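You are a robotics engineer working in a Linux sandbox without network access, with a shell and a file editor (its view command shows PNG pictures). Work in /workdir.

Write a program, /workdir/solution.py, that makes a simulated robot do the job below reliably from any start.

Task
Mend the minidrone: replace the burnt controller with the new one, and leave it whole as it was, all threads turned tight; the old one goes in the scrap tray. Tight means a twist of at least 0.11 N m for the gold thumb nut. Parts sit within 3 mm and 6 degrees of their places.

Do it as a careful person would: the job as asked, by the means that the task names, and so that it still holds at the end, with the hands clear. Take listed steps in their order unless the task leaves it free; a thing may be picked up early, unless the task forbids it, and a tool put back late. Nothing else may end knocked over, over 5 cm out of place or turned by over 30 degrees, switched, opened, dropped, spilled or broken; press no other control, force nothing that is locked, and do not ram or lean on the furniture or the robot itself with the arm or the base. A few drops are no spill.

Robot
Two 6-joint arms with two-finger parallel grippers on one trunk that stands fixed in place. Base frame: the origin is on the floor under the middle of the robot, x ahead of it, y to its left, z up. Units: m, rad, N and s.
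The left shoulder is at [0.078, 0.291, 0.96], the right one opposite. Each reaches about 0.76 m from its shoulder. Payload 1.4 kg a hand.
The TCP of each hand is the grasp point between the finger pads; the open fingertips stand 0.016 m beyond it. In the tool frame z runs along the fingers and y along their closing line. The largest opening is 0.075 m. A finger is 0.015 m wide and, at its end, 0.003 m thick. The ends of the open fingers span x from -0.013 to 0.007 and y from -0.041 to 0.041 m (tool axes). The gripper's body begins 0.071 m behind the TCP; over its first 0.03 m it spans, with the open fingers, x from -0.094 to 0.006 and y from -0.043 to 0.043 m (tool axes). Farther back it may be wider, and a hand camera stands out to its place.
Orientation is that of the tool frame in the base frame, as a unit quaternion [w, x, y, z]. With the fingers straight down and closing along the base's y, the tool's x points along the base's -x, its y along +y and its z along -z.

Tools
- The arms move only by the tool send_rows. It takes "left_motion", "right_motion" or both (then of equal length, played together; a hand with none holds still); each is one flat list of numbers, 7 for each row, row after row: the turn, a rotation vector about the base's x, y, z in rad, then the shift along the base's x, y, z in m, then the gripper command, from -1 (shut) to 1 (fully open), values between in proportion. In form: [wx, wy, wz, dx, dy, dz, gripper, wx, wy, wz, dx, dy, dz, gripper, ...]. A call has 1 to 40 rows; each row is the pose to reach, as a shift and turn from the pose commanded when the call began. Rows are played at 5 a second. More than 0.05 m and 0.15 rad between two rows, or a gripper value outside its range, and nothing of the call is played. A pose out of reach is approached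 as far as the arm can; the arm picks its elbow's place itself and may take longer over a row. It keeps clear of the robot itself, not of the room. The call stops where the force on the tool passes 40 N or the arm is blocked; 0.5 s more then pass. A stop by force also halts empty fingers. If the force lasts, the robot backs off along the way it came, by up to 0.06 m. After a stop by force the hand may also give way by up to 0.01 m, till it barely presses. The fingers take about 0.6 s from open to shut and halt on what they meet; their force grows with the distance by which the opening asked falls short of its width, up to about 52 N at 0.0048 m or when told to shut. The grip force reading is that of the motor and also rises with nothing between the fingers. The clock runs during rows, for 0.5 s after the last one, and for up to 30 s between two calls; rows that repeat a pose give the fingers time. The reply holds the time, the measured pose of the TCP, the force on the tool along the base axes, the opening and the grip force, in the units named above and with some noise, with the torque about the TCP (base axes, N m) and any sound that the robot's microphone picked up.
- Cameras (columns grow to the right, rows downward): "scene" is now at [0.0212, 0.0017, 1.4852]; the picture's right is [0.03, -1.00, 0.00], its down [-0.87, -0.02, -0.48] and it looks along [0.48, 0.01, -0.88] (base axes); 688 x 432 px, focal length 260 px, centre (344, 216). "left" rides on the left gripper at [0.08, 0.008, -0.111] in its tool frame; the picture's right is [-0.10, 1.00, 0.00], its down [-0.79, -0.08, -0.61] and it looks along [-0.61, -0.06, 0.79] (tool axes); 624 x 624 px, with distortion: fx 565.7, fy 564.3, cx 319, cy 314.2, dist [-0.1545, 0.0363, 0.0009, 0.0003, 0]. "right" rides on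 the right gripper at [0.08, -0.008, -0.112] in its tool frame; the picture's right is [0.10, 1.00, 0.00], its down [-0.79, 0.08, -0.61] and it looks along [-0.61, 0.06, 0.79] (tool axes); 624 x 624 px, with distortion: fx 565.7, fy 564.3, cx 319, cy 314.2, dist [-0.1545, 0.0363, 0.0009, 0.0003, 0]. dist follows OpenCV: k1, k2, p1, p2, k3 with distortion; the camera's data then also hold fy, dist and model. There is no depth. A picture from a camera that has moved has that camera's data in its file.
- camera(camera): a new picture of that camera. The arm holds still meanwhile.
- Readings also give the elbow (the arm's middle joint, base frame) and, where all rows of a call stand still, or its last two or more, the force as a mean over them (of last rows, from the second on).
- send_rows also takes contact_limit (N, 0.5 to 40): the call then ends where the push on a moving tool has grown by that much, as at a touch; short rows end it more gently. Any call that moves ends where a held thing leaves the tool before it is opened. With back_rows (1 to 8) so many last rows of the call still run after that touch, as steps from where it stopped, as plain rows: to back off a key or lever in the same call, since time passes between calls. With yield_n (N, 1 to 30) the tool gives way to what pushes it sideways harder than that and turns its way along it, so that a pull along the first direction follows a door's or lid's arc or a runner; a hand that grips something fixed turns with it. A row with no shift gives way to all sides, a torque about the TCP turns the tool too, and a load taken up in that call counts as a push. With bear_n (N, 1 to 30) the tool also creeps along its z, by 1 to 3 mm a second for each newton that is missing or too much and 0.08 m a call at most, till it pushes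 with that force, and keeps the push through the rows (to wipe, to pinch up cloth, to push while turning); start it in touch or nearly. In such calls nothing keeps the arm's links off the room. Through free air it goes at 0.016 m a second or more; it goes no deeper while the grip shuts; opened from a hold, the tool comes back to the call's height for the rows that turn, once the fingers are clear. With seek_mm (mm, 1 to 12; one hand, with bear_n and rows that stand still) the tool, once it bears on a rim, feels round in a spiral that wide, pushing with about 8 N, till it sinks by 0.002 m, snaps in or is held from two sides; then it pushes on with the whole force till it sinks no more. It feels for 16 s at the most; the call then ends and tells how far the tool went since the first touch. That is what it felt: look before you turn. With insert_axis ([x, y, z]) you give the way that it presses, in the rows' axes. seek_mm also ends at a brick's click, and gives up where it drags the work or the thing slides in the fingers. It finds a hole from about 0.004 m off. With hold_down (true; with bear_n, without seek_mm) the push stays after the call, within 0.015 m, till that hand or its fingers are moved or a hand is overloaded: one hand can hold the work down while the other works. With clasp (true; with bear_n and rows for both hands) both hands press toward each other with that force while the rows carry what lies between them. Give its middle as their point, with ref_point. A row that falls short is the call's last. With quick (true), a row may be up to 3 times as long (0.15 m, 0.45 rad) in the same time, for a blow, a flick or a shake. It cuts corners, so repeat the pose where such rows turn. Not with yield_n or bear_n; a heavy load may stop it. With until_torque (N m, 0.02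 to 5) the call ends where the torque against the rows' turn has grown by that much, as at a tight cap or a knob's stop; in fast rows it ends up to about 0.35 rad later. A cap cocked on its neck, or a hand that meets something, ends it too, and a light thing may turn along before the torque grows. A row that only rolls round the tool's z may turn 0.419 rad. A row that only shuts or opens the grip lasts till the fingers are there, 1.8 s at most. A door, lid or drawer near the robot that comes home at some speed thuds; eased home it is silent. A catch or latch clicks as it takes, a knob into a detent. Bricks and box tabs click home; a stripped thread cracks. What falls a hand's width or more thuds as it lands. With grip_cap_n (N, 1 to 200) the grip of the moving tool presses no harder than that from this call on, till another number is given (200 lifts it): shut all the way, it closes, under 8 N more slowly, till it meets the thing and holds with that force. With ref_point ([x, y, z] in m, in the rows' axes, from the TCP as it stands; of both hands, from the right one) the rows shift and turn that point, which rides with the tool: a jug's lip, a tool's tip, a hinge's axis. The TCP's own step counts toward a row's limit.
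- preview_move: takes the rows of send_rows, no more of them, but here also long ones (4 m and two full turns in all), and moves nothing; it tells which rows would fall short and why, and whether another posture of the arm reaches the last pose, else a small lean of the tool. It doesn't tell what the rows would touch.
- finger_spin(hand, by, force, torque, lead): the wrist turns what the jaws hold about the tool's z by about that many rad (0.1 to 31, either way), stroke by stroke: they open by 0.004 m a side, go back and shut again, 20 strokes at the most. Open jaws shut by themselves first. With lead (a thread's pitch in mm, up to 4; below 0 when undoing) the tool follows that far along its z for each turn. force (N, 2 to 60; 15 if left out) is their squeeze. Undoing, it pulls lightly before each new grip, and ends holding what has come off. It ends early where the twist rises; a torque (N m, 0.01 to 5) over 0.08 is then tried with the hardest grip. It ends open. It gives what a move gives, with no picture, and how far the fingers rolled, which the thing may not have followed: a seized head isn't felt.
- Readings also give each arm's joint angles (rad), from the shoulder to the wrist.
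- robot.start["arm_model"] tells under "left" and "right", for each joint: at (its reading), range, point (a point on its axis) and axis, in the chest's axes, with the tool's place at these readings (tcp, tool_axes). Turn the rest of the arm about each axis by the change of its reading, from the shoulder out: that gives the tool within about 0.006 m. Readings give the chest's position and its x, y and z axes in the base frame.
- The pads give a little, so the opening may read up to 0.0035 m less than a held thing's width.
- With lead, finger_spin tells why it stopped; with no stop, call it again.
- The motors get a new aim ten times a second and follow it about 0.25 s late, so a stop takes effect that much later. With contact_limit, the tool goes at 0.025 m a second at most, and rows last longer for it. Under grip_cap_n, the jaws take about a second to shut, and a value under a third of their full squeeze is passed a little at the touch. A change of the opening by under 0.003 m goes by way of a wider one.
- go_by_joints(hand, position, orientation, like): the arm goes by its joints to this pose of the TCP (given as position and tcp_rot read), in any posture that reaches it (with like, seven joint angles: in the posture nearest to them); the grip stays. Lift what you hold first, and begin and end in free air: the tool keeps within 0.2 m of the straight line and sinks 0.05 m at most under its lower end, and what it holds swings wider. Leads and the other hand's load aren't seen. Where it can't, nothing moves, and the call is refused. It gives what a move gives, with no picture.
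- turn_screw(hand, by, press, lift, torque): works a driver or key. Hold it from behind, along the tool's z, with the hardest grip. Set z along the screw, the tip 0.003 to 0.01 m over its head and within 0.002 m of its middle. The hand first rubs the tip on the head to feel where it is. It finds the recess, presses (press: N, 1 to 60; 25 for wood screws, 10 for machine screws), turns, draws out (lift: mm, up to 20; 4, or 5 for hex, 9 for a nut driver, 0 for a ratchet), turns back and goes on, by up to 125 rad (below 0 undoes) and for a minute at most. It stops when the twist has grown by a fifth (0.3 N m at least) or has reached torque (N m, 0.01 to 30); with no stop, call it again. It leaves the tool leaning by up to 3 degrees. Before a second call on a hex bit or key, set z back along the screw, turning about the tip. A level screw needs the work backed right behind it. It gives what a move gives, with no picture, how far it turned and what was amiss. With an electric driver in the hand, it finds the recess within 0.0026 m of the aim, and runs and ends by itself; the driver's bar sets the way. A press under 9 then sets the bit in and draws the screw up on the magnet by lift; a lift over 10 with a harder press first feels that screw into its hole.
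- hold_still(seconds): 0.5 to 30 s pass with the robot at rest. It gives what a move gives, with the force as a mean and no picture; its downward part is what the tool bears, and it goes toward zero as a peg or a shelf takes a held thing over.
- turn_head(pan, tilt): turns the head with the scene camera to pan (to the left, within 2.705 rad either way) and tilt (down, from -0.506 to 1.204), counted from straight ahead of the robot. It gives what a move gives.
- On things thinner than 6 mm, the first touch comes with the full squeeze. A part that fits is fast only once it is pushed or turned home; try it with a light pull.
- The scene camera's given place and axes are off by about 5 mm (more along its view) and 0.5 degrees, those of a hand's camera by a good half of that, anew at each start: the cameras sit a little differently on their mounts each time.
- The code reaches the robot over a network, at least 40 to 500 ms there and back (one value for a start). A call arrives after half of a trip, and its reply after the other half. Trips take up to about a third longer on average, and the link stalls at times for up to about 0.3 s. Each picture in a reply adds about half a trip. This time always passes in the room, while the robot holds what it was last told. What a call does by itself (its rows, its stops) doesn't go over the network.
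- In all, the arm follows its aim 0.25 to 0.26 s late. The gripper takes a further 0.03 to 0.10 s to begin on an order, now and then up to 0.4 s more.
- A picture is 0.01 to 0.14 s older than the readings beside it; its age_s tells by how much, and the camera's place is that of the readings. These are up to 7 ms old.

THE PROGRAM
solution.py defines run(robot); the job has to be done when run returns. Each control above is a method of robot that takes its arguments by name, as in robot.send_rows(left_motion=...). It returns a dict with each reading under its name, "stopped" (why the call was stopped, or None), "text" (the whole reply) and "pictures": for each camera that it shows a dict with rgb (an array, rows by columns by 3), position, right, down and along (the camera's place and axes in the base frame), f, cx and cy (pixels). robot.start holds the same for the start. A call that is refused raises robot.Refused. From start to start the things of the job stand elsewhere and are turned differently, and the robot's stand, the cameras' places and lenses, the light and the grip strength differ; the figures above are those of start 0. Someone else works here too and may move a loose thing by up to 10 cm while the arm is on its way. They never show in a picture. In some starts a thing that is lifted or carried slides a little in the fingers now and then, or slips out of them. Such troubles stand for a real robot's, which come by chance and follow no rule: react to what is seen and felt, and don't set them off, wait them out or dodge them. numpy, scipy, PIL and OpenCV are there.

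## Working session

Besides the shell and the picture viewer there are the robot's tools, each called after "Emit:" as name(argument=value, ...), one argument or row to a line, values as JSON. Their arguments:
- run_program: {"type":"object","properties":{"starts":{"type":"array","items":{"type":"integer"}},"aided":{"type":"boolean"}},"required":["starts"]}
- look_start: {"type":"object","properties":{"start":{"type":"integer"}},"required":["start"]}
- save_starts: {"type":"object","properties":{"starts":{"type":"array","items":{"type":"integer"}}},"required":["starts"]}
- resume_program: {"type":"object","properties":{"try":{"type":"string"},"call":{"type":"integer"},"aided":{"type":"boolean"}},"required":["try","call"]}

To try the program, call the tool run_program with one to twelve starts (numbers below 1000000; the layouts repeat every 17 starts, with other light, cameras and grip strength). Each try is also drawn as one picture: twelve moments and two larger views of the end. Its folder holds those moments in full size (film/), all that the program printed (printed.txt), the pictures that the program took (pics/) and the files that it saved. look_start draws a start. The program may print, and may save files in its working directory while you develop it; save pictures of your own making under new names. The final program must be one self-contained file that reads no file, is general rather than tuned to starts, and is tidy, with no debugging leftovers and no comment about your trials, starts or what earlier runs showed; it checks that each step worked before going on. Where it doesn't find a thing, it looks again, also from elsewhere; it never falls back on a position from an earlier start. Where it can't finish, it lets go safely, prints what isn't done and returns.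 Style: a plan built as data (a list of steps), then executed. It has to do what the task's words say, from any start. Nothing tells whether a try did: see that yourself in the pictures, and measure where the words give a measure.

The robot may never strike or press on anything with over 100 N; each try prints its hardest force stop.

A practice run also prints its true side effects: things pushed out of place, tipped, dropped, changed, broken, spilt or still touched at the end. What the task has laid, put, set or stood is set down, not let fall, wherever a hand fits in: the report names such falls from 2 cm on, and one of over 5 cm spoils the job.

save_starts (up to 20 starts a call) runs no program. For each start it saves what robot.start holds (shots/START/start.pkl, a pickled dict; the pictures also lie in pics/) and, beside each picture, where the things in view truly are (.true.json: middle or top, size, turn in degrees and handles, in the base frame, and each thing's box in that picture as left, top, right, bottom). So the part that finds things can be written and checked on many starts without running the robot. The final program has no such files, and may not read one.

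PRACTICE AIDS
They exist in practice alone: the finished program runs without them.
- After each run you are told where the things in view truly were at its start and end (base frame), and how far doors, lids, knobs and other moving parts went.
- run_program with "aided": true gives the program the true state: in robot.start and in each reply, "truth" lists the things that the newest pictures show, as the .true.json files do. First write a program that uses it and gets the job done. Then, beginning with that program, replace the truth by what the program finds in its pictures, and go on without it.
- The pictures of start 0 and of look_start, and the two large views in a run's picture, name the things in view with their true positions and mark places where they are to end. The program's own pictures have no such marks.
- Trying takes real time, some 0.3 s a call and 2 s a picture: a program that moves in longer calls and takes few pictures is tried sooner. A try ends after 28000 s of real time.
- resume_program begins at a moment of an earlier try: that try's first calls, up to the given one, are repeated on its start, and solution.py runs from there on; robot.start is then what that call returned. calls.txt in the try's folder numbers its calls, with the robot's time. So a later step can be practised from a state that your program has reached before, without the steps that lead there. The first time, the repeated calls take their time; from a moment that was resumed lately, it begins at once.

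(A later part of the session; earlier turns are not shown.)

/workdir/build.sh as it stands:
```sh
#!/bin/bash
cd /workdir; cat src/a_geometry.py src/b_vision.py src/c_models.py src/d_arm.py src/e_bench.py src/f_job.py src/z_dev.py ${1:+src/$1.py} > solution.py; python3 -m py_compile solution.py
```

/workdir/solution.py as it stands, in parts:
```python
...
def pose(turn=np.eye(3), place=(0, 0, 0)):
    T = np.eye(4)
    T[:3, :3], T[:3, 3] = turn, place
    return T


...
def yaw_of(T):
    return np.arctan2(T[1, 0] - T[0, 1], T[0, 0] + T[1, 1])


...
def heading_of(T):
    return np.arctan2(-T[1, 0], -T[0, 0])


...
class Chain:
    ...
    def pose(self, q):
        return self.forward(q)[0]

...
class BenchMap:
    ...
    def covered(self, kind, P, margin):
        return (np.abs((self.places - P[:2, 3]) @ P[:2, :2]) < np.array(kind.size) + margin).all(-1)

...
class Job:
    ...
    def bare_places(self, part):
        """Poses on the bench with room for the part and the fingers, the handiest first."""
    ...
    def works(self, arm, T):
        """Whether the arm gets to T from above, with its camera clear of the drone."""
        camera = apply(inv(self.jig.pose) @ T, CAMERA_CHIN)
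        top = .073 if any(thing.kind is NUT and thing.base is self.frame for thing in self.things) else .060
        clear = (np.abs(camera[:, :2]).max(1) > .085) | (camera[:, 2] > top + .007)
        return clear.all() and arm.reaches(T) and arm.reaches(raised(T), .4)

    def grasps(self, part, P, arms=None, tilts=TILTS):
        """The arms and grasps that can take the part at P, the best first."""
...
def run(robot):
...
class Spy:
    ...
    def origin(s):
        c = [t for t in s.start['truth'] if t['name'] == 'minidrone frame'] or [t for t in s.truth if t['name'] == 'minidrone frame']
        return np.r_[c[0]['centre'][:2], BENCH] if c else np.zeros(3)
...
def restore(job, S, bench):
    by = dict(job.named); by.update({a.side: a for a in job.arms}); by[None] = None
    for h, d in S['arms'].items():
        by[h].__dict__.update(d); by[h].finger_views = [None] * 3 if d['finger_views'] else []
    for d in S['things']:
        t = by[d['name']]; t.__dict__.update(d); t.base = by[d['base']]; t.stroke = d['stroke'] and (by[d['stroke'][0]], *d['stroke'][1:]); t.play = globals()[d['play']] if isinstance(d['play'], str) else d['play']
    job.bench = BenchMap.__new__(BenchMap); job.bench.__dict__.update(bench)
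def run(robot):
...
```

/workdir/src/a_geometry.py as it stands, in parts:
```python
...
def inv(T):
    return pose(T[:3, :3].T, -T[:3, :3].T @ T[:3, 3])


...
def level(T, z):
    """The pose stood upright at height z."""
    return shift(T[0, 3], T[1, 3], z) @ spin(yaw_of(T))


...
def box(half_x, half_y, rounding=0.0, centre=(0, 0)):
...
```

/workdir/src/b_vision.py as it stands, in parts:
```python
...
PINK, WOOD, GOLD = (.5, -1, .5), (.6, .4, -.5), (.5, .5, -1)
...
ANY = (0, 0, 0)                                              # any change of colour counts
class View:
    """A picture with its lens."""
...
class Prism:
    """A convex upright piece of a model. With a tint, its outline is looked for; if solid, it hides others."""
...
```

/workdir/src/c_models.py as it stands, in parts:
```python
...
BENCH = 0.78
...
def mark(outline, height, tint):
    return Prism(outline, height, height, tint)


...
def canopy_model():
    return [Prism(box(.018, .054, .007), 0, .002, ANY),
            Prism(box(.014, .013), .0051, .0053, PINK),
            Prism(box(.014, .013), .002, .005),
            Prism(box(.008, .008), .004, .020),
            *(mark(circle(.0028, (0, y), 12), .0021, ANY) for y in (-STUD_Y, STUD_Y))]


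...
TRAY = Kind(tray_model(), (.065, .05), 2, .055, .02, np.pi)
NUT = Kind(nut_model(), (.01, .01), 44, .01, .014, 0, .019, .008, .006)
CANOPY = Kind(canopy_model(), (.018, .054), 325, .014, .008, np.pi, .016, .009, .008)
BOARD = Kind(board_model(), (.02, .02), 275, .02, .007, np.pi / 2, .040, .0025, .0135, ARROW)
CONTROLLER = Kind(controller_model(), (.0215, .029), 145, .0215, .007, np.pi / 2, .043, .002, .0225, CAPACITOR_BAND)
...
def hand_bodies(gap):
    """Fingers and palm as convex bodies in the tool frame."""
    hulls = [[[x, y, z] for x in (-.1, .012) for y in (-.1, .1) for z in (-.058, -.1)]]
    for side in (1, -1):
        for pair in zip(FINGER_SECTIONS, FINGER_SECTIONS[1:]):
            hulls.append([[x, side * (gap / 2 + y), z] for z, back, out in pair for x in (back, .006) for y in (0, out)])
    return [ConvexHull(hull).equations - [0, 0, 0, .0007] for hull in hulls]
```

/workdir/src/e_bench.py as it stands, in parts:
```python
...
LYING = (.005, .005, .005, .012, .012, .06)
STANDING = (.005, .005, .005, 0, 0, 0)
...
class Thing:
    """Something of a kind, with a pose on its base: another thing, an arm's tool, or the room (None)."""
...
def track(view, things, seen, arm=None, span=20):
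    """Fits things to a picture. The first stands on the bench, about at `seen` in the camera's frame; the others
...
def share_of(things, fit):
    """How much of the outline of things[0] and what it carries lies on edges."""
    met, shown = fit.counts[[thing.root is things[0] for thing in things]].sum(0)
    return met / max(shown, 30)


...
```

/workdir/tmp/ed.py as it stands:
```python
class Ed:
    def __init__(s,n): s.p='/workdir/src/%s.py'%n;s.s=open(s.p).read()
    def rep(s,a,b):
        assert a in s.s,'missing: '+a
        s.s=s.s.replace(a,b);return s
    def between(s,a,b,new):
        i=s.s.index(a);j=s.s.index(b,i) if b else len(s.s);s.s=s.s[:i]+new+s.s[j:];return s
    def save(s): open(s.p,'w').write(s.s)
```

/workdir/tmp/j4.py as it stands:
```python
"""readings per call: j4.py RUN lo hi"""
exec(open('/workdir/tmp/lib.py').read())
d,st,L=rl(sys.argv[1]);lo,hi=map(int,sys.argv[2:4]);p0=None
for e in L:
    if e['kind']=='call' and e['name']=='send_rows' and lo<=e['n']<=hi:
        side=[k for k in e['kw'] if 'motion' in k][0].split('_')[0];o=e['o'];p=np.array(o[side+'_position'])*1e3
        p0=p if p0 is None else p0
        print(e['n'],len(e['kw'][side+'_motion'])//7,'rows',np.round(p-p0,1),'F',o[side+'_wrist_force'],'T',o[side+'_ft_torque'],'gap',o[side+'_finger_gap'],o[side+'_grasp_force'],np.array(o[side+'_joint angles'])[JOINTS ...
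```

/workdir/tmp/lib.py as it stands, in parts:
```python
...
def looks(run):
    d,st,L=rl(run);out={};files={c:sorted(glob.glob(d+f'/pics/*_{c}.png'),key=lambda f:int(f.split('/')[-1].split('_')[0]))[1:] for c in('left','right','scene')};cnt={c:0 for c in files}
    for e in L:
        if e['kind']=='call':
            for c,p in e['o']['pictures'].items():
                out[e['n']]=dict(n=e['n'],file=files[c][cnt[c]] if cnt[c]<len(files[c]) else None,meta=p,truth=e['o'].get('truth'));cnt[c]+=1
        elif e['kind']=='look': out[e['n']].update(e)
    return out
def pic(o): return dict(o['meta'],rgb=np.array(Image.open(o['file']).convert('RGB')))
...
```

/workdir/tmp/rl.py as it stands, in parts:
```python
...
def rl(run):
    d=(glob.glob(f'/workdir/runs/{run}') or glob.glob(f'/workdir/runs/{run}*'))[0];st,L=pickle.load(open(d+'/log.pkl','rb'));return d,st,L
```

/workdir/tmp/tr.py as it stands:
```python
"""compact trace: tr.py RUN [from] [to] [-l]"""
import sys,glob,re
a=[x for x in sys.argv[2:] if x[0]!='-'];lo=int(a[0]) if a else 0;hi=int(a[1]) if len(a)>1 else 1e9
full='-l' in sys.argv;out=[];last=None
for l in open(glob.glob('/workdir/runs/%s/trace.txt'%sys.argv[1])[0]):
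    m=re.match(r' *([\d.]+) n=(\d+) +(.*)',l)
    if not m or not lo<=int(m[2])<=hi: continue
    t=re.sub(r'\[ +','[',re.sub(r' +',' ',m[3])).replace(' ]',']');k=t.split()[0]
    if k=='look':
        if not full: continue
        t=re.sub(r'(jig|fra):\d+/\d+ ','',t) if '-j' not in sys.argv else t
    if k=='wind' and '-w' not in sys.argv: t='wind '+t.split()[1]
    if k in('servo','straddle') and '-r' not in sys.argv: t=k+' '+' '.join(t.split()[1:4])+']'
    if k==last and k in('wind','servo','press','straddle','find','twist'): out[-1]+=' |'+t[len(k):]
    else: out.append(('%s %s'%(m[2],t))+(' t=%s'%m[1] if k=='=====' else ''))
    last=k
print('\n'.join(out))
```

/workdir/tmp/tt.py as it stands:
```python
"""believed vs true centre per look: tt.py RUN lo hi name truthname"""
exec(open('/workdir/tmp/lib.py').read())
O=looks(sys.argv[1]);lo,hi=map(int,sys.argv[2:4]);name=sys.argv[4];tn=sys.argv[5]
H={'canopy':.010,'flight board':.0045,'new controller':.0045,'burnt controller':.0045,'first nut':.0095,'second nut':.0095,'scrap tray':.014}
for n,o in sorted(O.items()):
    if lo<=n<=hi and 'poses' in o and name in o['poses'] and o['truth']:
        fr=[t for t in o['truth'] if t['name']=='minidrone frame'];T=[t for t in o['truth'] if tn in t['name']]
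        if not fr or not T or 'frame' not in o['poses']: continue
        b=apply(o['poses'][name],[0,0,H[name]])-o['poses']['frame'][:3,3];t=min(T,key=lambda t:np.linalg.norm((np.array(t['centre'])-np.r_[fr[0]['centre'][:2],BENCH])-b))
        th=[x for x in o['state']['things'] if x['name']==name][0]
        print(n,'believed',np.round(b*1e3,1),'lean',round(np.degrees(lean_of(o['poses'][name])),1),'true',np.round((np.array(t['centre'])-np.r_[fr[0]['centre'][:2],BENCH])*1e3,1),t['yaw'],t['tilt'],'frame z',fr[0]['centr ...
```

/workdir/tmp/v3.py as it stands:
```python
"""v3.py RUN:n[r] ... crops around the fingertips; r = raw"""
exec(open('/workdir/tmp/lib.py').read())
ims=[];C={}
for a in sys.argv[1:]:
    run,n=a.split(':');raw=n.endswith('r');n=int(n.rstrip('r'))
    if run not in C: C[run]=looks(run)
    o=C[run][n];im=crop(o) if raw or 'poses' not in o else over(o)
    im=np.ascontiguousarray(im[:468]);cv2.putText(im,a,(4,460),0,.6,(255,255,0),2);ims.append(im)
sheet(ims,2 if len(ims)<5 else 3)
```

View /workdir/tmp/a.png

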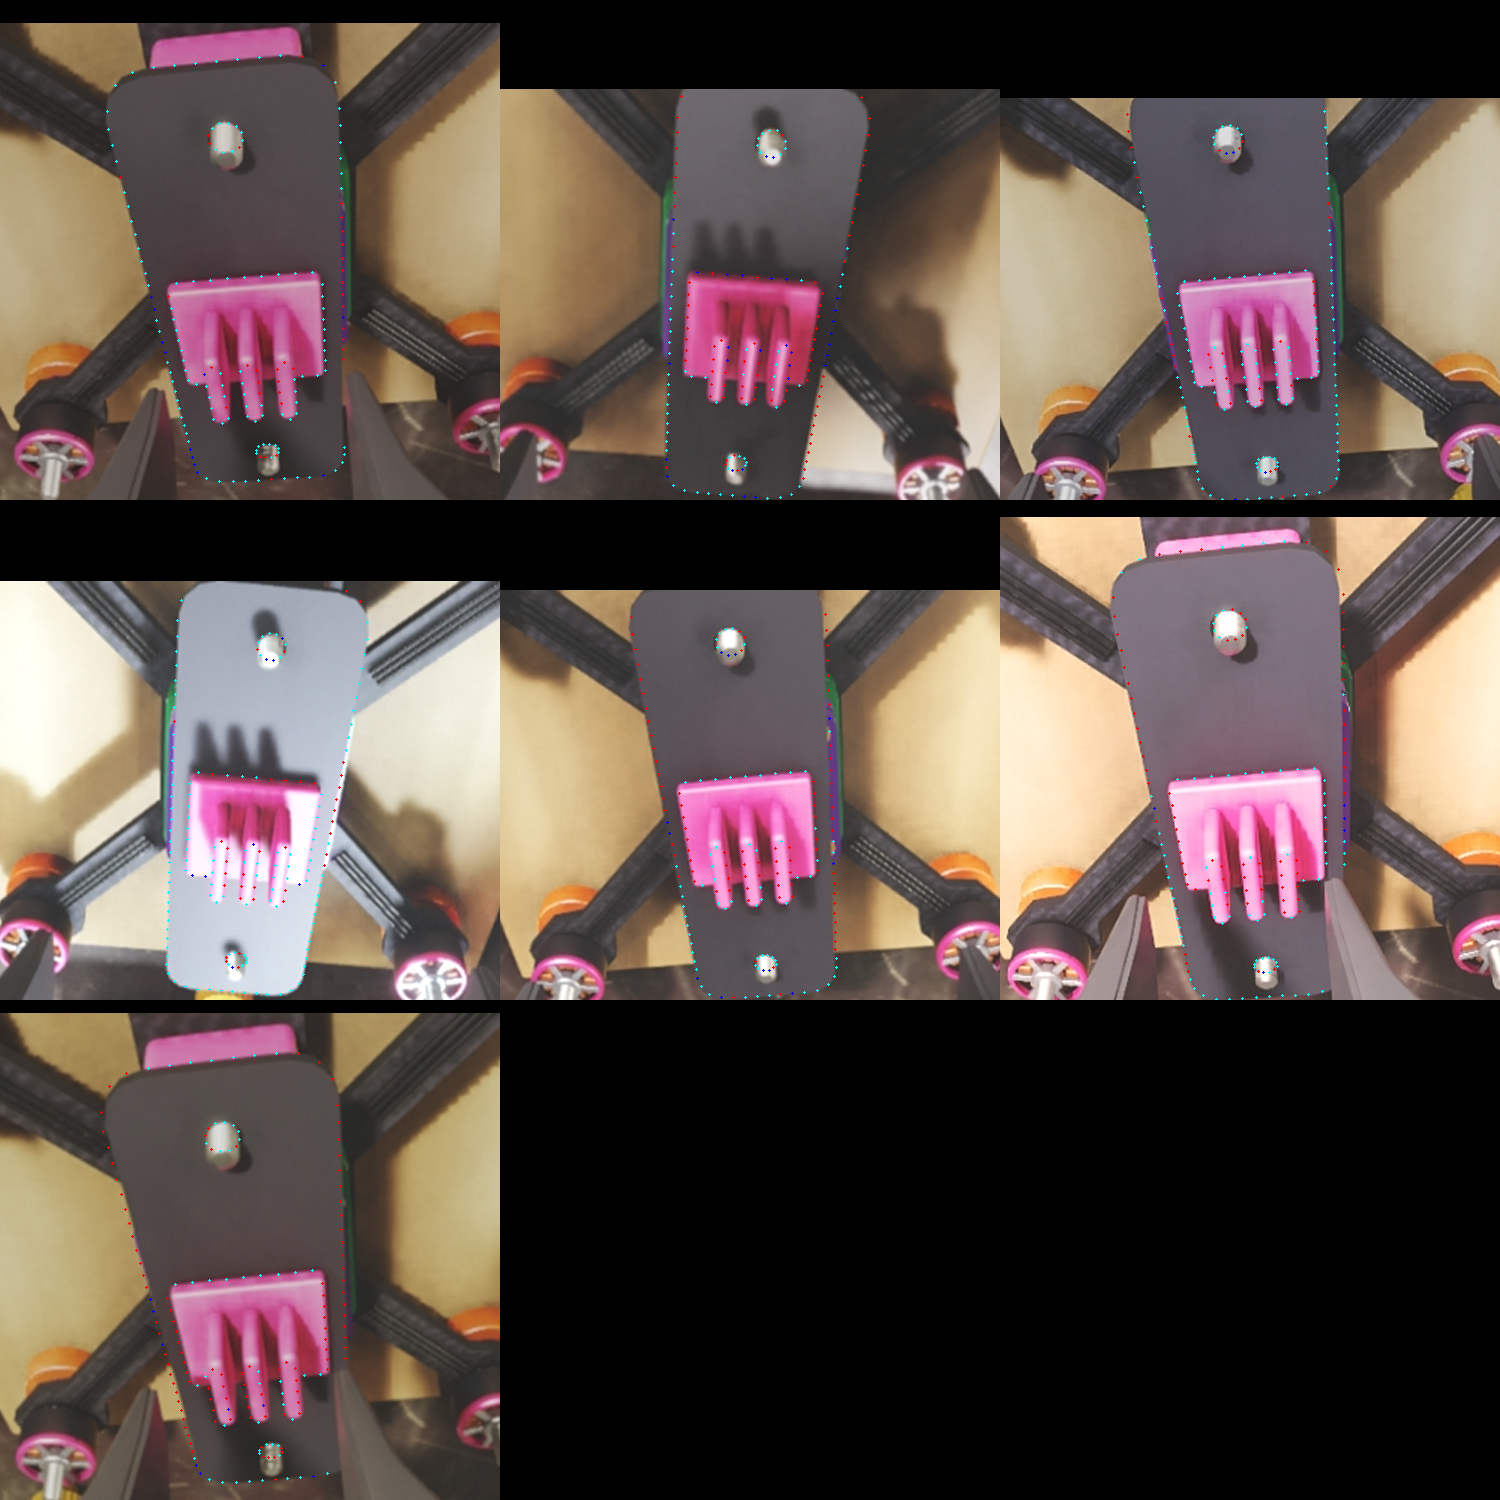

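```bash
cd /workdir; python3 - <<'E'
exec(open('/workdir/tmp/ed.py').read())
Ed('c_models').rep("""            Prism(box(.014, .013), .0051, .0053, PINK),
            Prism(box(.014, .013), .002, .005),
""","""            Prism(box(.0141, .0131), .003, .0051, PINK),
""").save()
E
python3 tmp/tr.py 028_start7 359 404 -l -r -w| cut -c1-200; python3 tmp/tt.py 028_start7 370 402 'first nut' 'gold'; python3 tmp/j4.py 028_start7 387 402;  python3 tmp/v3.py 028_start7:378 028_start7:388 028_start7:392 028_start7:394 028_start7:400 028_start7:402r
```

```text
359 look jig new:17/19 fli:21/21 can:101/129 jump [0.3 0.8 -0.8]
359 seated [-0.3 -0.3 0.1 -1.1 4.6 -0.4] 0.784
359 ===== screw_on first nut t=751.9
362 find first nut False 0.82 0.07
362 look first nut fir:57/70 jump [0. 0. 2.2]
362 route first nut right [0. -42. 54.] 2.47 0.71
364 look first nut fir:60/70 jump [-0. -0. -0.2]
366 look first nut fir:60/70 jump [0. 0. -0.9]
366 servo [1.6 -1.7 1.1 -3.7 -1.9 -5.3]
368 look first nut fir:58/70 jump [0. 0. -0.2]
368 servo [0.9 0.2 0.8 1.1 -0.5 3.]
372 look first nut fir:50/70 jump [0. 0. 0.7]
372 straddle [0.5 0.1 1.5 2.6 -2.2 3.4]
373 gap 0.018
376 look jig new:19/25 fli:48/50 can:83/120 fir:26/41 jump [-0.9 -1.3 2.2]
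378 look jig new:18/26 fli:47/54 can:55/95 fir:28/42 jump [-0.4 1. -1.1]
378 servo [-0.2 0.2 -4.3 -3.1 -2.8 1.]
380 look jig new:17/26 fli:49/54 can:55/95 fir:27/42 jump [1.2 -0. -0.6]
380 servo [-0.6 0.3 -4.5 -1.9 -5.8 2.4]
382 look jig new:19/26 fli:47/54 can:51/95 fir:31/42 jump [-1.1 1.1 -6.9]
382 servo [-0.7 0.4 -4.6 -10.9 -4.7 -12.7]
384 look jig new:18/26 fli:48/54 can:46/96 fir:30/42 jump [2.3 1.4 0.5]
384 servo [0.6 -0.5 -1.6 -20.2 -8. -4.2]
386 look jig new:18/26 fli:47/54 can:54/95 fir:28/40 jump [-0.4 2. -3.1]
386 servo [-0.9 0.4 -4.8 -0.5 -3.1 -11.3]
388 look jig new:19/26 fli:52/58 can:46/98 fir:27/40 jump [0.2 1.7 -2.2]
388 servo [-0. -0.1 -3.1 -8. -2.4 -5.4]
389 press 0.9 0.7 | -4.1 -0.6
392 look jig new:17/26 fli:47/57 can:55/97 fir:25/40 jump [-1.1 -0.7 3.4]
392 offered [-1.4 0.9 3.7]
394 look jig new:17/21 fli:25/28 can:50/72 fir:28/40 jump [-2.1 -2.9 -1.3]
394 pulled 3.7 3.9 [-4.3 -2. 2.7]
398 look jig new:18/26 fli:47/54 can:63/100 fir:41/62 jump [0.7 2.8 3.3]
400 look jig new:17/26 fli:44/52 can:59/101 fir:47/70 jump [-0.8 -1.7 -0.7]
400 wind 4.18 [-0.7 0.4 1.2]
402 weak look 20 [[5.6187 77.]
402 weak look 90 [[36.8371 69.]
402 TROUBLE the jig is not where it was look:923 < wind:1250 < screw_on:1432
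402 truth [('gold t', [109.0, 22.0, 10.0], -89.0, 3), ('gold t', [6.0, -39.0, 71.0], -21.0, 4)]
376 believed [ -1.6 -43.8  94.7] lean 0.6 true [ -1. -44.  95.] 76.0 1 frame z 0.815 local [ 2.8 -0.  26.3] 26/41
378 believed [ -0.4 -41.9  68.2] lean 0.2 true [  0. -42.  69.] 77.0 0 frame z 0.815 local [ 2.5 -0.1 26.6] 28/42
380 believed [ -0.8 -41.8  67.9] lean 0.3 true [  0. -42.  69.] 77.0 1 frame z 0.815 local [ 2.3  0.  27. ] 27/42
382 believed [ -0.8 -41.7  67.9] lean 0.7 true [  1. -43.  77.] 76.0 1 frame z 0.823 local [ 2.3  0.  27. ] 31/42
384 believed [  0.4 -42.8  70.9] lean 1.2 true [  2. -42.  79.] 77.0 1 frame z 0.825 local [ 2.3  0.  27. ] 30/42
386 believed [ -1.1 -41.6  67.7] lean 0.2 true [  2. -42.  79.] 77.0 2 frame z 0.825 local [ 2.2  0.1 27.2] 28/40
388 believed [ -0.3 -42.2  69.4] lean 0.5 true [  2. -42.  83.] 77.0 2 frame z 0.829 local [ 2.1  0.1 27.4] 27/40
392 believed [ -1.5 -41.2  67.2] lean 1.3 true [  2. -42.  78.] 77.0 1 frame z 0.824 local [ 1.9  0.1 27.7] 25/40
394 believed [ -0.8 -41.3  67.2] lean 1.0 true [  1. -42.  79.] 33.0 1 frame z 0.825 local [ 2.   0.2 27.4] 28/40
398 believed [ -0.4 -42.   68.3] lean 0.0 true [ -1. -41.  77.] 31.0 0 frame z 0.823 local [  0.  -42.   58.8] 41/62
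400 believed [ -0.6 -42.   67.7] lean 0.0 true [ -4. -42.  76.] -175.0 0 frame z 0.823 local [  0.  -42.   58.2] 47/70
387 13 rows [0. 0. 0.] F [-1.8, -1.2, -2.2] T [-0.09, 0.0, -0.01] gap 0.0178 25.5 [ 0.665  0.611  1.393  1.187  1.269 -1.801] 
389 4 rows [ 0.8  0.2 -5.1] F [-0.3, 0.2, 0.3] T [-0.21, 0.0, -0.05] gap 0.0178 26.1 [ 0.661  0.613  1.412  1.164  1.262 -1.812] 
390 3 rows [ 0.9  1.1 -6.3] F [-0.5, 0.0, 4.0] T [-0.1, -0.13, -0.06] gap 0.0178 26.0 [ 0.661  0.616  1.414  1.157  1.26  -1.812] 
391 1 rows [ 0.5  1.4 -5.3] F [0.3, 0.5, 0.2] T [0.01, -0.08, 0.03] gap 0.0178 26.2 [ 0.663  0.614  1.412  1.161  1.26  -1.812] 
393 13 rows [-4.6  0.2 -1.9] F [0.2, 0.0, -5.0] T [0.01, -0.05, 0.02] gap 0.0178 25.9 [ 0.672  0.532  1.529  0.923  1.299 -1.009] 
395 5 rows [-2.5  4.2 -3.6] F [-4.7, -4.1, -2.0] T [0.05, 0.06, 0.07] gap 0.0178 26.7 [ 0.681  0.55   1.508  0.916  1.318 -0.944] 
396 3 rows [-2.   4.8 -2. ] F [1.5, -0.7, 0.0] T [-0.03, 0.01, -0.01] gap 0.0342 0.1 [ 0.679  0.548  1.504  0.918  1.314 -0.944] 
397 7 rows [ 6.7  6.2 -2.7] F [-6.4, -4.6, -1.0] T [0.06, -0.01, -0.04] gap 0.0342 0.1 [ 0.674  0.63   1.372  1.161  1.283 -1.759] 
399 29 rows [ 2.3  2.6 -7.4] F [-6.1, -3.2, -1.4] T [0.08, -0.08, -0.07] gap 0.0337 0.1 [ 0.681  0.599  1.443  1.107  1.3   -1.74 ] 
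401 29 rows [ 4.6  2.  -6.8] F [-5.7, -2.7, -0.5] T [0.05, 0.0, -0.09] gap 0.034 0.1 [ 0.675  0.606  1.429  1.101  1.295 -1.667] 
```

View /workdir/tmp/a.png

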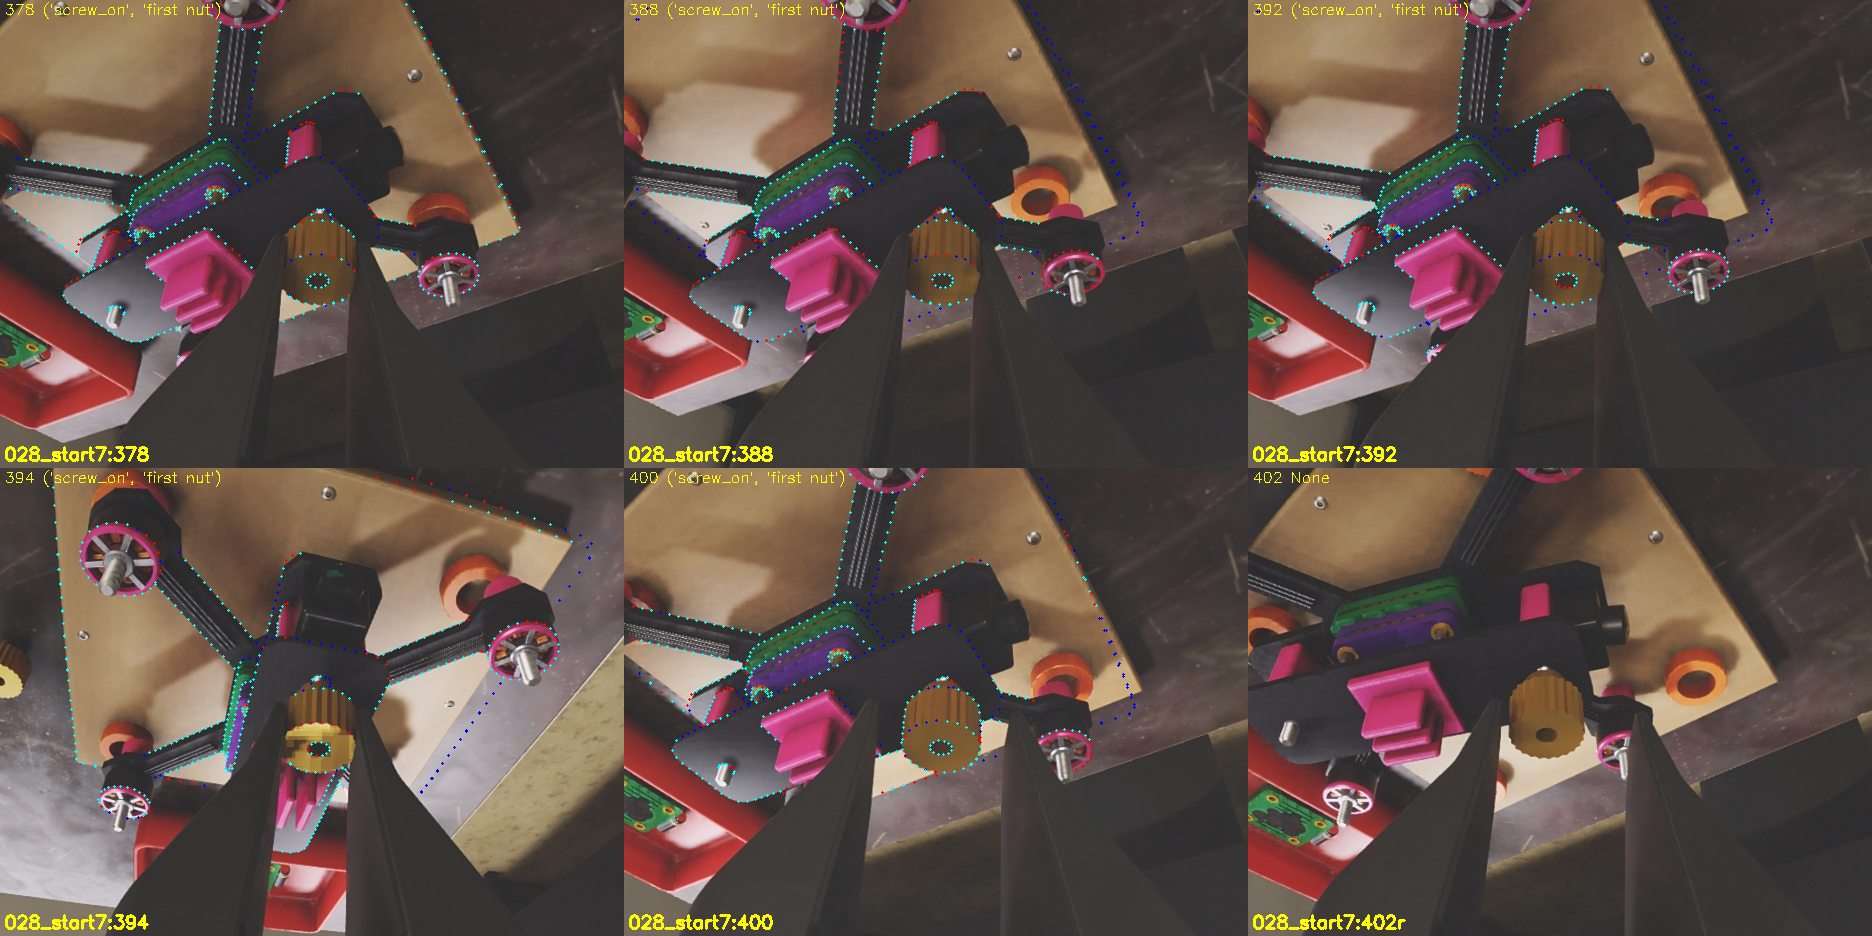

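```bash
cd /workdir; python3 tmp/tr.py 028_start2 250 280 -l -r| cut -c1-200; python3 tmp/j4.py 028_start2 255 270; python3 tmp/tr.py 028_start2 | grep -E "set down|route"; cat tmp/mock.py; cat tmp/rl.py
```

```text
251 look jig new:109/130 jump [-1. 0.8 -1.5]
251 seated [-0.1 0.5 0.2 -3.2 1.6 0.6] 0.844
251 ===== fit flight board t=532.5
254 find flight board False 0.78 -0.0
254 way round [26. -0. -26. 0.]
254 look flight board fli:145/186 jump [0.1 -0.4 -0.9]
254 route flight board right [0. 0. 35.] 0.01 0.01
256 look flight board fli:163/186 jump [0.1 -0.1 0.3]
258 look flight board fli:162/186 jump [-0.3 0. 0.6]
258 servo [1.2 -2.2 6.4 2.5 -16.7 -6.3]
260 look flight board fli:155/186 jump [0. -0. -0.4]
260 servo [0.2 0.1 1.2 0.8 -2. 4.5]
264 look flight board fli:166/186 jump [-0.1 0. 0.4]
264 straddle [0.7 0.2 1.4 0.7 -7.1 4.8]
265 gap 0.039
266 TROUBLE a pose is out of reach angles:562 < line:607 < travel:618 < go:1109 < offer:1400 < fit:1411
266 truth [('purple', [109.0, -159.0, 11.0], -180.0, 1)]
267 TROUBLE a pose is out of reach angles:562 < line:607 < move:611 < recover:1457
267 truth [('purple', [110.0, -159.0, 12.0], -180.0, 1)]
267 TROUBLE a pose is out of reach angles:562 < line:607 < travel:618 < go:1109 < offer:1400 < fit:1411
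267 truth [('purple', [110.0, -159.0, 12.0], -180.0, 1)]
268 TROUBLE a pose is out of reach angles:562 < line:607 < move:611 < recover:1457
268 truth [('purple', [110.0, -159.0, 12.0], -180.0, 1)]
268 TROUBLE a pose is out of reach angles:562 < line:607 < travel:618 < go:1109 < offer:1400 < fit:1411
268 truth [('purple', [110.0, -159.0, 12.0], -180.0, 1)]
269 TROUBLE a pose is out of reach angles:562 < line:607 < move:611 < recover:1457
269 truth [('purple', [110.0, -159.0, 12.0], -180.0, 1)]
269 TROUBLE a pose is out of reach angles:562 < line:607 < travel:618 < go:1109 < offer:1400 < fit:1411
269 truth [('purple', [110.0, -159.0, 12.0], -180.0, 1)]
255 11 rows [0. 0. 0.] F [4.0, 1.8, 1.4] T [0.02, 0.05, -0.04] gap 0.0751 0.1 [0.22  0.991 0.848 1.114 1.66  0.126] 
257 13 rows [  1.4  -0.2 -35.7] F [-1.6, -1.6, -0.1] T [0.03, 0.01, 0.0] gap 0.0557 0.1 [0.218 1.033 0.908 1.023 1.66  0.133] 
259 13 rows [  0.6   1.9 -40.2] F [-1.8, -0.9, -0.3] T [0.0, 0.03, 0.02] gap 0.0557 0.1 [0.223 1.058 0.883 1.038 1.658 0.127] 
261 5 rows [  0.2   1.7 -50.5] F [0.5, 0.2, 1.7] T [0.01, 0.07, 0.03] gap 0.0557 0.0 [0.223 1.068 0.902 1.011 1.66  0.127] 
262 3 rows [  0.2   1.5 -53.9] F [-0.2, -0.2, 2.0] T [0.02, 0.06, 0.02] gap 0.0557 0.0 [0.223 1.07  0.913 0.997 1.66  0.127] 
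263 1 rows [  0.9   1.7 -53.9] F [1.3, 0.0, 0.1] T [-0.01, 0.02, 0.02] gap 0.0557 0.1 [0.222 1.072 0.911 0.997 1.658 0.127] 
265 3 rows [  0.9   1.7 -53.8] F [0.3, 0.5, 0.5] T [-0.05, 0.0, 0.04] gap 0.0393 20.1 [0.223 1.072 0.909 0.997 1.658 0.127] 
266 7 rows [ -1.3   1.2 -46.4] F [-0.7, -0.6, -1.9] T [0.03, -0.06, -0.06] gap 0.0389 22.7 [0.222 1.075 0.873 1.047 1.658 0.127] 
267 1 rows [ -1.8   1.1 -46.3] F [-0.6, -0.2, 0.5] T [-0.03, 0.04, -0.01] gap 0.0389 22.1 [0.222 1.073 0.874 1.047 1.658 0.127] 
268 1 rows [ -1.8   1.1 -46.4] F [0.5, 0.5, -0.3] T [0.03, -0.03, -0.01] gap 0.0389 22.4 [0.222 1.073 0.876 1.047 1.658 0.127] 
269 1 rows [ -1.8   1.1 -46.4] F [0.2, -0.3, -0.3] T [0.01, 0.02, -0.01] gap 0.0389 22.4 [0.222 1.073 0.876 1.047 1.658 0.127] 
47 set down first nut [-96. -136.] -0.78 room 24.0
97 set down second nut [104. 104.] -1.56 room 16.0
108 route canopy right [-48. 160. 0.] -3.13 1.58
121 set down canopy [-48. 160.] -3.13 room 20.0
134 route flight board right [-112. 160. 0.] -1.56 1.58
145 set down flight board [-112. 160.] -1.56 room 16.0
157 route burnt controller left [17. -174. 4.] 1.58 -1.56
198 route new controller right [40. 144. 0.] 0.79 -0.91
210 set down new controller [40. 144.] 0.79 room 22.0
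223 route new controller left [0. 0. 26.] 0.01 -0.77
254 route flight board right [0. 0. 35.] 0.01 0.01
"""planning-only mock: ideal arm, no vision"""
import pickle,json,glob,sys,time,copy
exec(open('/workdir/solution.py').read())
from PIL import Image
def shot(s):
    st=pickle.load(open(f'/workdir/shots/{s}/start.pkl','rb'));T={}
    for f in glob.glob(f'/workdir/shots/{s}/pics/*.true.json'):
        for t in json.load(open(f))['things']: T[t['name']]=t
    return st,T
def scene(s):
    for k in (s,s+17):
        f=sorted(glob.glob(f'/workdir/runs/019_start{k}/pics/*_scene.png'))
        if f: return dict(json.load(open(f[-1][:-3]+'json')),rgb=np.array(Image.open(f[-1]).convert('RGB')))
class Fake:
    class Refused(Exception): pass
    def __init__(s,st): s.start=st;s.rows=0;s.calls=0
def mplay(self,commands,openings=None,**o):
    for c in commands:
        assert self.room(c)>-.02,'limit'
        self.q=np.clip(self.q,c-FRICTION,c+FRICTION)
    self.command=commands[-1]
    if openings is not None: self.opening=self.gap=np.broadcast_to(openings,len(commands))[-1]
    SPY.t+=len(commands)*.2+.8;SPY.n+=1
    return dict(stopped=None)
Arm.play=mplay
def mlook(self,arm,root,span=20):
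    SPY.t+=.5;SPY.n+=1;arm.anchors=[(arm.pose,arm.offsets)]
Job.look=mlook
def mspot(self,arm,thing,place):
    thing.local=TRUE.pop(thing.name,thing.local);mlook(self,arm,thing);return True,None
Job.spot=mspot
def way_round(*a): return np.eye(4)
def mclose(self,arm,part):
    part.hand_to(arm,HELD)
    if part.kind is NUT: part.local=part.local@spin(heading_of(inv(part.local))-np.pi/2)
Job.close=mclose
def mpress(self,arm,goal,depths): arm.move(goal);return 0
Job.press=mpress
def munscrew(self,nut):
    arm,tilt,start,end=nut.stroke=self.stroke(nut);self.straddle(arm,nut,grasp(NUT,start,tilt))
    self.wind(arm,nut,start,end,tilt);P=nut.pose;self.close(arm,nut);arm.play(self.sweep(arm,P,start,end,tilt));arm.move(up(arm.pose,.02))
Job.unscrew=munscrew
def trace_stop(job):
    nut=job.named[job.step[1]];job.let_go(nut,job.frame,THREADED)
for s in map(int,sys.argv[1:]):
    st,T=shot(s);sc=scene(s) or scene(0);SPY=Spy(Fake(st));TEXT.clear();t0=time.time()
    job=Job(SPY);d=T['minidrone frame']['centre'];n=T['new controller']
    job.jig.local=shift(d[0],d[1],BENCH);job.tray.local=shift(d[0]-.013,d[1]+.172,BENCH)
    job.named['new controller'].local=shift(*n['centre'][:2],BENCH)@spin(np.radians(n['yaw']+90))@shift(0,-.004);TRUE={}
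    b=job.bench=BenchMap.__new__(BenchMap);b.origin=job.jig.pose;r=grid((0,0),b.RADIUS,b.CELL);b.places=r+d[:2]
    b.bare=(r[...,0]>-.135)&(r[...,1]<.27)&(r[...,0]<.25)&~((r[...,0]>.12)&(r[...,1]<-.1))
    try: dev_plan(job,1)
    except Exception: trace(traceback.format_exc())
    print('START',s,'sim %.0f real %.0f'%(SPY.t,time.time()-t0))
    for l in TEXT:
        if any(k in l for k in('route','stroke','Trace','set down')): print('  ',l)
if __import__('os').environ.get('DBG'):
    c=job.named['canopy'];print(c.pose,job.grasps(c,c.pose),len(job.bare_places(c)))
    a=job.arms[1];T=raised(c.pose@grasp(CANOPY,-np.pi/2,.42));print(T,a.chain.solve(T,a.chain.guess(T)))
if __import__('os').environ.get('MAP'):
    b=job.bench;im=np.dstack([b.bare*120]*3).astype(np.uint8)
    for t in job.things:
        if t.base is None: im[b.covered(t.kind,t.pose,0)]=(200,60,60)
    for P in job.bare_places(job.named['canopy']):
        i,j=np.round((P[:2,3]-b.places[0,0])/b.CELL).astype(int);im[i,j]=(0,255,0)
    v=View(sc);col,_=v.top_view(v.given,[],b.places,BENCH)
    sheet_=np.hstack([cv2.resize(x[::-1,::-1],None,fx=3,fy=3,interpolation=cv2.INTER_NEAREST) for x in (im,col.astype(np.uint8))]);cv2.imwrite('/workdir/tmp/a.png',sheet_[...,::-1])
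import pickle,glob,sys
def rl(run):
    d=(glob.glob(f'/workdir/runs/{run}') or glob.glob(f'/workdir/runs/{run}*'))[0];st,L=pickle.load(open(d+'/log.pkl','rb'));return d,st,L
```

```bash
cd /workdir; cat > tmp/st.py <<'E'
"""load a logged state: job=state(RUN,n)"""
import sys,pickle,glob,subprocess,time
subprocess.run(['/workdir/build.sh'])
exec(open('/workdir/solution.py').read());exec(open('/workdir/tmp/rl.py').read())
class Fake:
    class Refused(Exception): pass
    def __init__(s,st): s.start=st
def state(run,n):
    global SPY
    d,st,L=rl(run);e=[e for e in L if e.get('n')==n and 'state' in e][-1];bench=st.pop('bench')
    for p in st['pictures'].values(): p['rgb']=np.zeros((8,8,3))
    SPY=Spy(Fake(st));job=Job(SPY);restore(job,e['state'],bench);return job
def chart(job,marks,fn='/workdir/tmp/a.png'):
    b=job.bench;im=np.dstack([b.bare*110]*3).astype(np.uint8)
    for t in job.things:
        if t.berth is not None: im[b.covered(t.kind,t.berth,0)]=(60,60,160)
        if t.base is None: im[b.covered(t.kind,t.pose,0)]=(200,60,60)
    for col,Ps in marks:
        for P in Ps:
            i,j=np.round((P[:2,3]-b.origin[:2,3])@b.origin[:2,:2]/b.CELL).astype(int)+len(im)//2;im[i,j]=np.maximum(im[i,j],col)
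    if b.origin[0,0]>0: im=im[::-1,::-1]
    im=cv2.resize(im,None,fx=4,fy=4,interpolation=cv2.INTER_NEAREST)
    if fn: cv2.imwrite(fn,im[...,::-1])
    return im
E
cat > tmp/t1.py <<'E'
exec(open('/workdir/tmp/st.py').read())
job=state('028_start4',326);c=job.named['new controller'];goal=job.frame.pose@c.seat
print(c.pose,c.berth,goal)
b=job.grasps(c,c.pose);e=job.grasps(c,goal)
for n,g,P in(('begin',b,c.pose),('end',e,goal)): print(n,[(a.side,round(heading_of(P@G),2),round(np.arccos(-G[2,2]),2)) for a,G in g])
pl=job.bare_places(c);print(len(pl))
A=[p for p in pl[::7] if any(job.works(a,p@G) for a,G in b)];B=[p for p in pl[::7] if any(job.works(a,p@G) for a,G in e)]
chart(job,[((255,0,0),A),((0,255,0),B)])
print(set(round(yaw_of(p),1) for p in A),set(round(yaw_of(p),1) for p in B))
E
time python3 tmp/t1.py
```

```text
[[ 0.9874  0.1584  0.      0.5036]
 [-0.1584  0.9874  0.     -0.1591]
 [ 0.      0.      1.      0.78  ]
 [ 0.      0.      0.      1.    ]] [[ 0.0017 -1.      0.      0.5236]
 [ 1.      0.0017  0.     -0.0311]
 [ 0.      0.      1.      0.78  ]
 [ 0.      0.      0.      1.    ]] [[ 1.      0.0039  0.      0.5405]
 [-0.0039  1.      0.      0.1051]
 [ 0.      0.      1.      0.8065]
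 [ 0.      0.      0.      1.    ]]
begin [('right', np.float64(1.41), np.float64(0.22)), ('right', np.float64(1.41), np.float64(0.32)), ('right', np.float64(1.41), np.float64(0.42)), ('right', np.float64(1.41), np.float64(0.5))]
end [('left', np.float64(-1.57), np.float64(0.42)), ('left', np.float64(-1.57), np.float64(0.5))]
8367
{np.float64(-0.0), np.float64(-0.8), np.float64(3.1), np.float64(-2.4), np.float64(-1.6)} {np.float64(1.6)}
real	0m18.366s
user	0m18.354s
sys	0m0.168s
```

View /workdir/tmp/a.png

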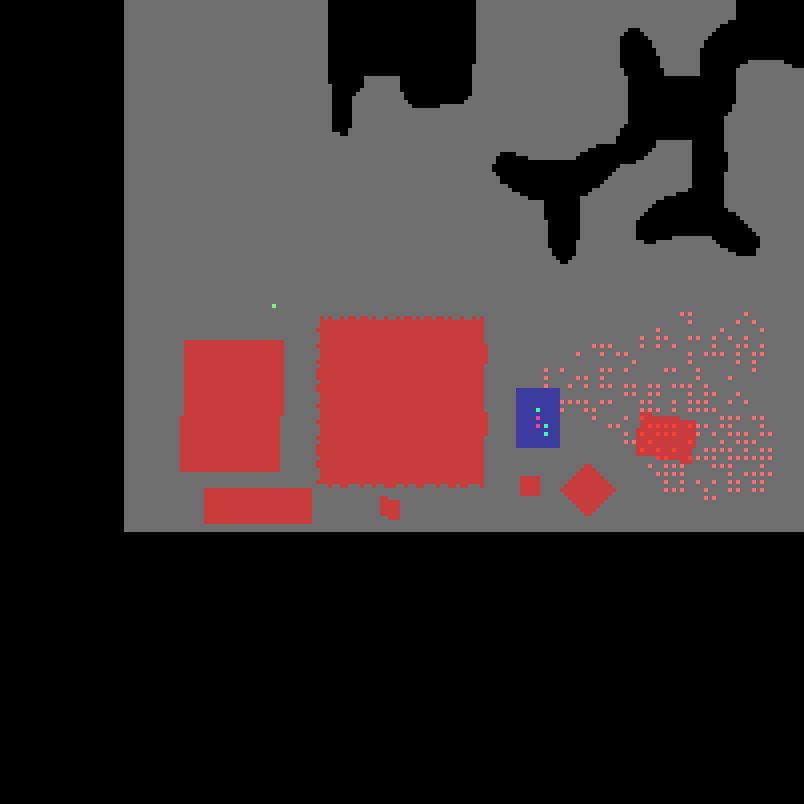

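```bash
cd /workdir; cat > tmp/fs.py <<'E'
"""true and false shares for parts on the bench"""
exec(open('/workdir/tmp/lib.py').read())
import random;random.seed(1)
class A:
    def __init__(s,o): s.mount=o['mount'];s.eye=o['eye'];s.gap=o['gap']
    def screens(s): return [p@s.mount for p in hand_bodies(s.gap)]
K={'flight board':BOARD,'new controller':CONTROLLER,'canopy':CANOPY,'first nut':NUT,'second nut':NUT,'scrap tray':TRAY}
D=[];W=[]
for run in '028_start0 028_start2 028_start5 028_start6 028_start7 028_start12 028_start4 028_start8'.split():
    O=looks(run)
    for n,o in sorted(O.items()):
        if 'poses' in o and len(o['poses'])==1 and list(o['poses'])[0] in K: D.append((run,n,list(o['poses'])[0],o))
    if run in('028_start6','028_start12'):
        for n,name in {'028_start6':[(168,'flight board'),(230,'new controller'),(236,'new controller')],'028_start12':[(214,'flight board'),(220,'flight board')]}[run]:
            prev=[o for m,o in sorted(O.items()) if m<n and 'poses' in o and name in o['poses']][-1];W.append((run,n,name,O[n],prev))
def rim(k,h): return k._replace(model=k.model+[mark(box(h,h,.0036),.0086,ANY)])
V={'plain':K,'rim':dict(K,**{'flight board':rim(BOARD,.02),'new controller':rim(CONTROLLER,.0215)})}
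def fit(kind,o,geo,span):
    t=Thing('x',kind,play=STANDING if kind is NUT else LYING);f=track(View(pic(o)),[t],geo['seen'],A(geo),span);return share_of([t],f),f
for vn,KK in V.items():
  for name in ('flight board','new controller')+(('canopy','first nut','scrap tray') if vn=='plain' else ()):
    own=[d for d in D if K[d[2]] is K[name]];oth=[d for d in D if K[d[2]] is not K[name]]
    T=[fit(KK[name],d[3],d[3],20)[0] for d in own];F=[fit(KK[name],random.choice(oth)[3],random.choice(own)[3],90)[0] for _ in range(60)]
    print(vn,name,len(T),'true',np.round(np.sort(T)[:6],2),'median',round(np.median(T),2),'false',np.round(np.sort(F)[-6:],2),'median',round(np.median(F),2))
  for run,n,name,o,prev in W:
    v=View(pic(o));geo=dict(prev);a=prev['state']['arms'][prev['side']]
    geo['eye']=prev['eye']@inv(View(pic(prev)).given)@v.given;geo['seen']=inv(geo['eye'])@level(prev['poses'][name],BENCH);geo['gap']=.075
    print('  ',run,n,round(fit(KK[name],o,geo,90)[0],2))
E
time python3 tmp/fs.py
```

```text
plain flight board 39 true [0.76 0.82 0.85 0.86 0.86 0.86] median 0.88 false [0.17 0.18 0.19 0.2  0.21 0.51] median 0.08
plain new controller 60 true [0.47 0.53 0.54 0.54 0.56 0.57] median 0.87 false [0.14 0.14 0.15 0.19 0.19 0.62] median 0.08
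plain canopy 16 true [0.63 0.64 0.68 0.69 0.7  0.72] median 0.77 false [0.19 0.2  0.21 0.21 0.29 0.31] median 0.12
plain first nut 21 true [0.7  0.72 0.72 0.73 0.8  0.83] median 0.86 false [0.29 0.29 0.3  0.3  0.31 0.31] median 0.14
plain scrap tray 7 true [0.69 0.71 0.74 0.8  0.81 0.85] median 0.8 false [0.08 0.08 0.09 0.11 0.13 0.13] median 0.03
   028_start6 168 0.0
   028_start6 230 0.4
   028_start6 236 0.41
   028_start12 214 0.4
   028_start12 220 0.41
rim flight board 39 true [0.83 0.83 0.83 0.84 0.84 0.84] median 0.87 false [0.17 0.22 0.27 0.29 0.29 0.32] median 0.1
rim new controller 60 true [0.62 0.65 0.66 0.67 0.67 0.69] median 0.85 false [0.2  0.29 0.42 0.43 0.43 0.44] median 0.09
   028_start6 168 0.0
   028_start6 230 0.5
   028_start6 236 0.57
   028_start12 214 0.48
   028_start12 220 0.48
real	0m52.469s
user	0m49.790s
sys	0m2.471s
```

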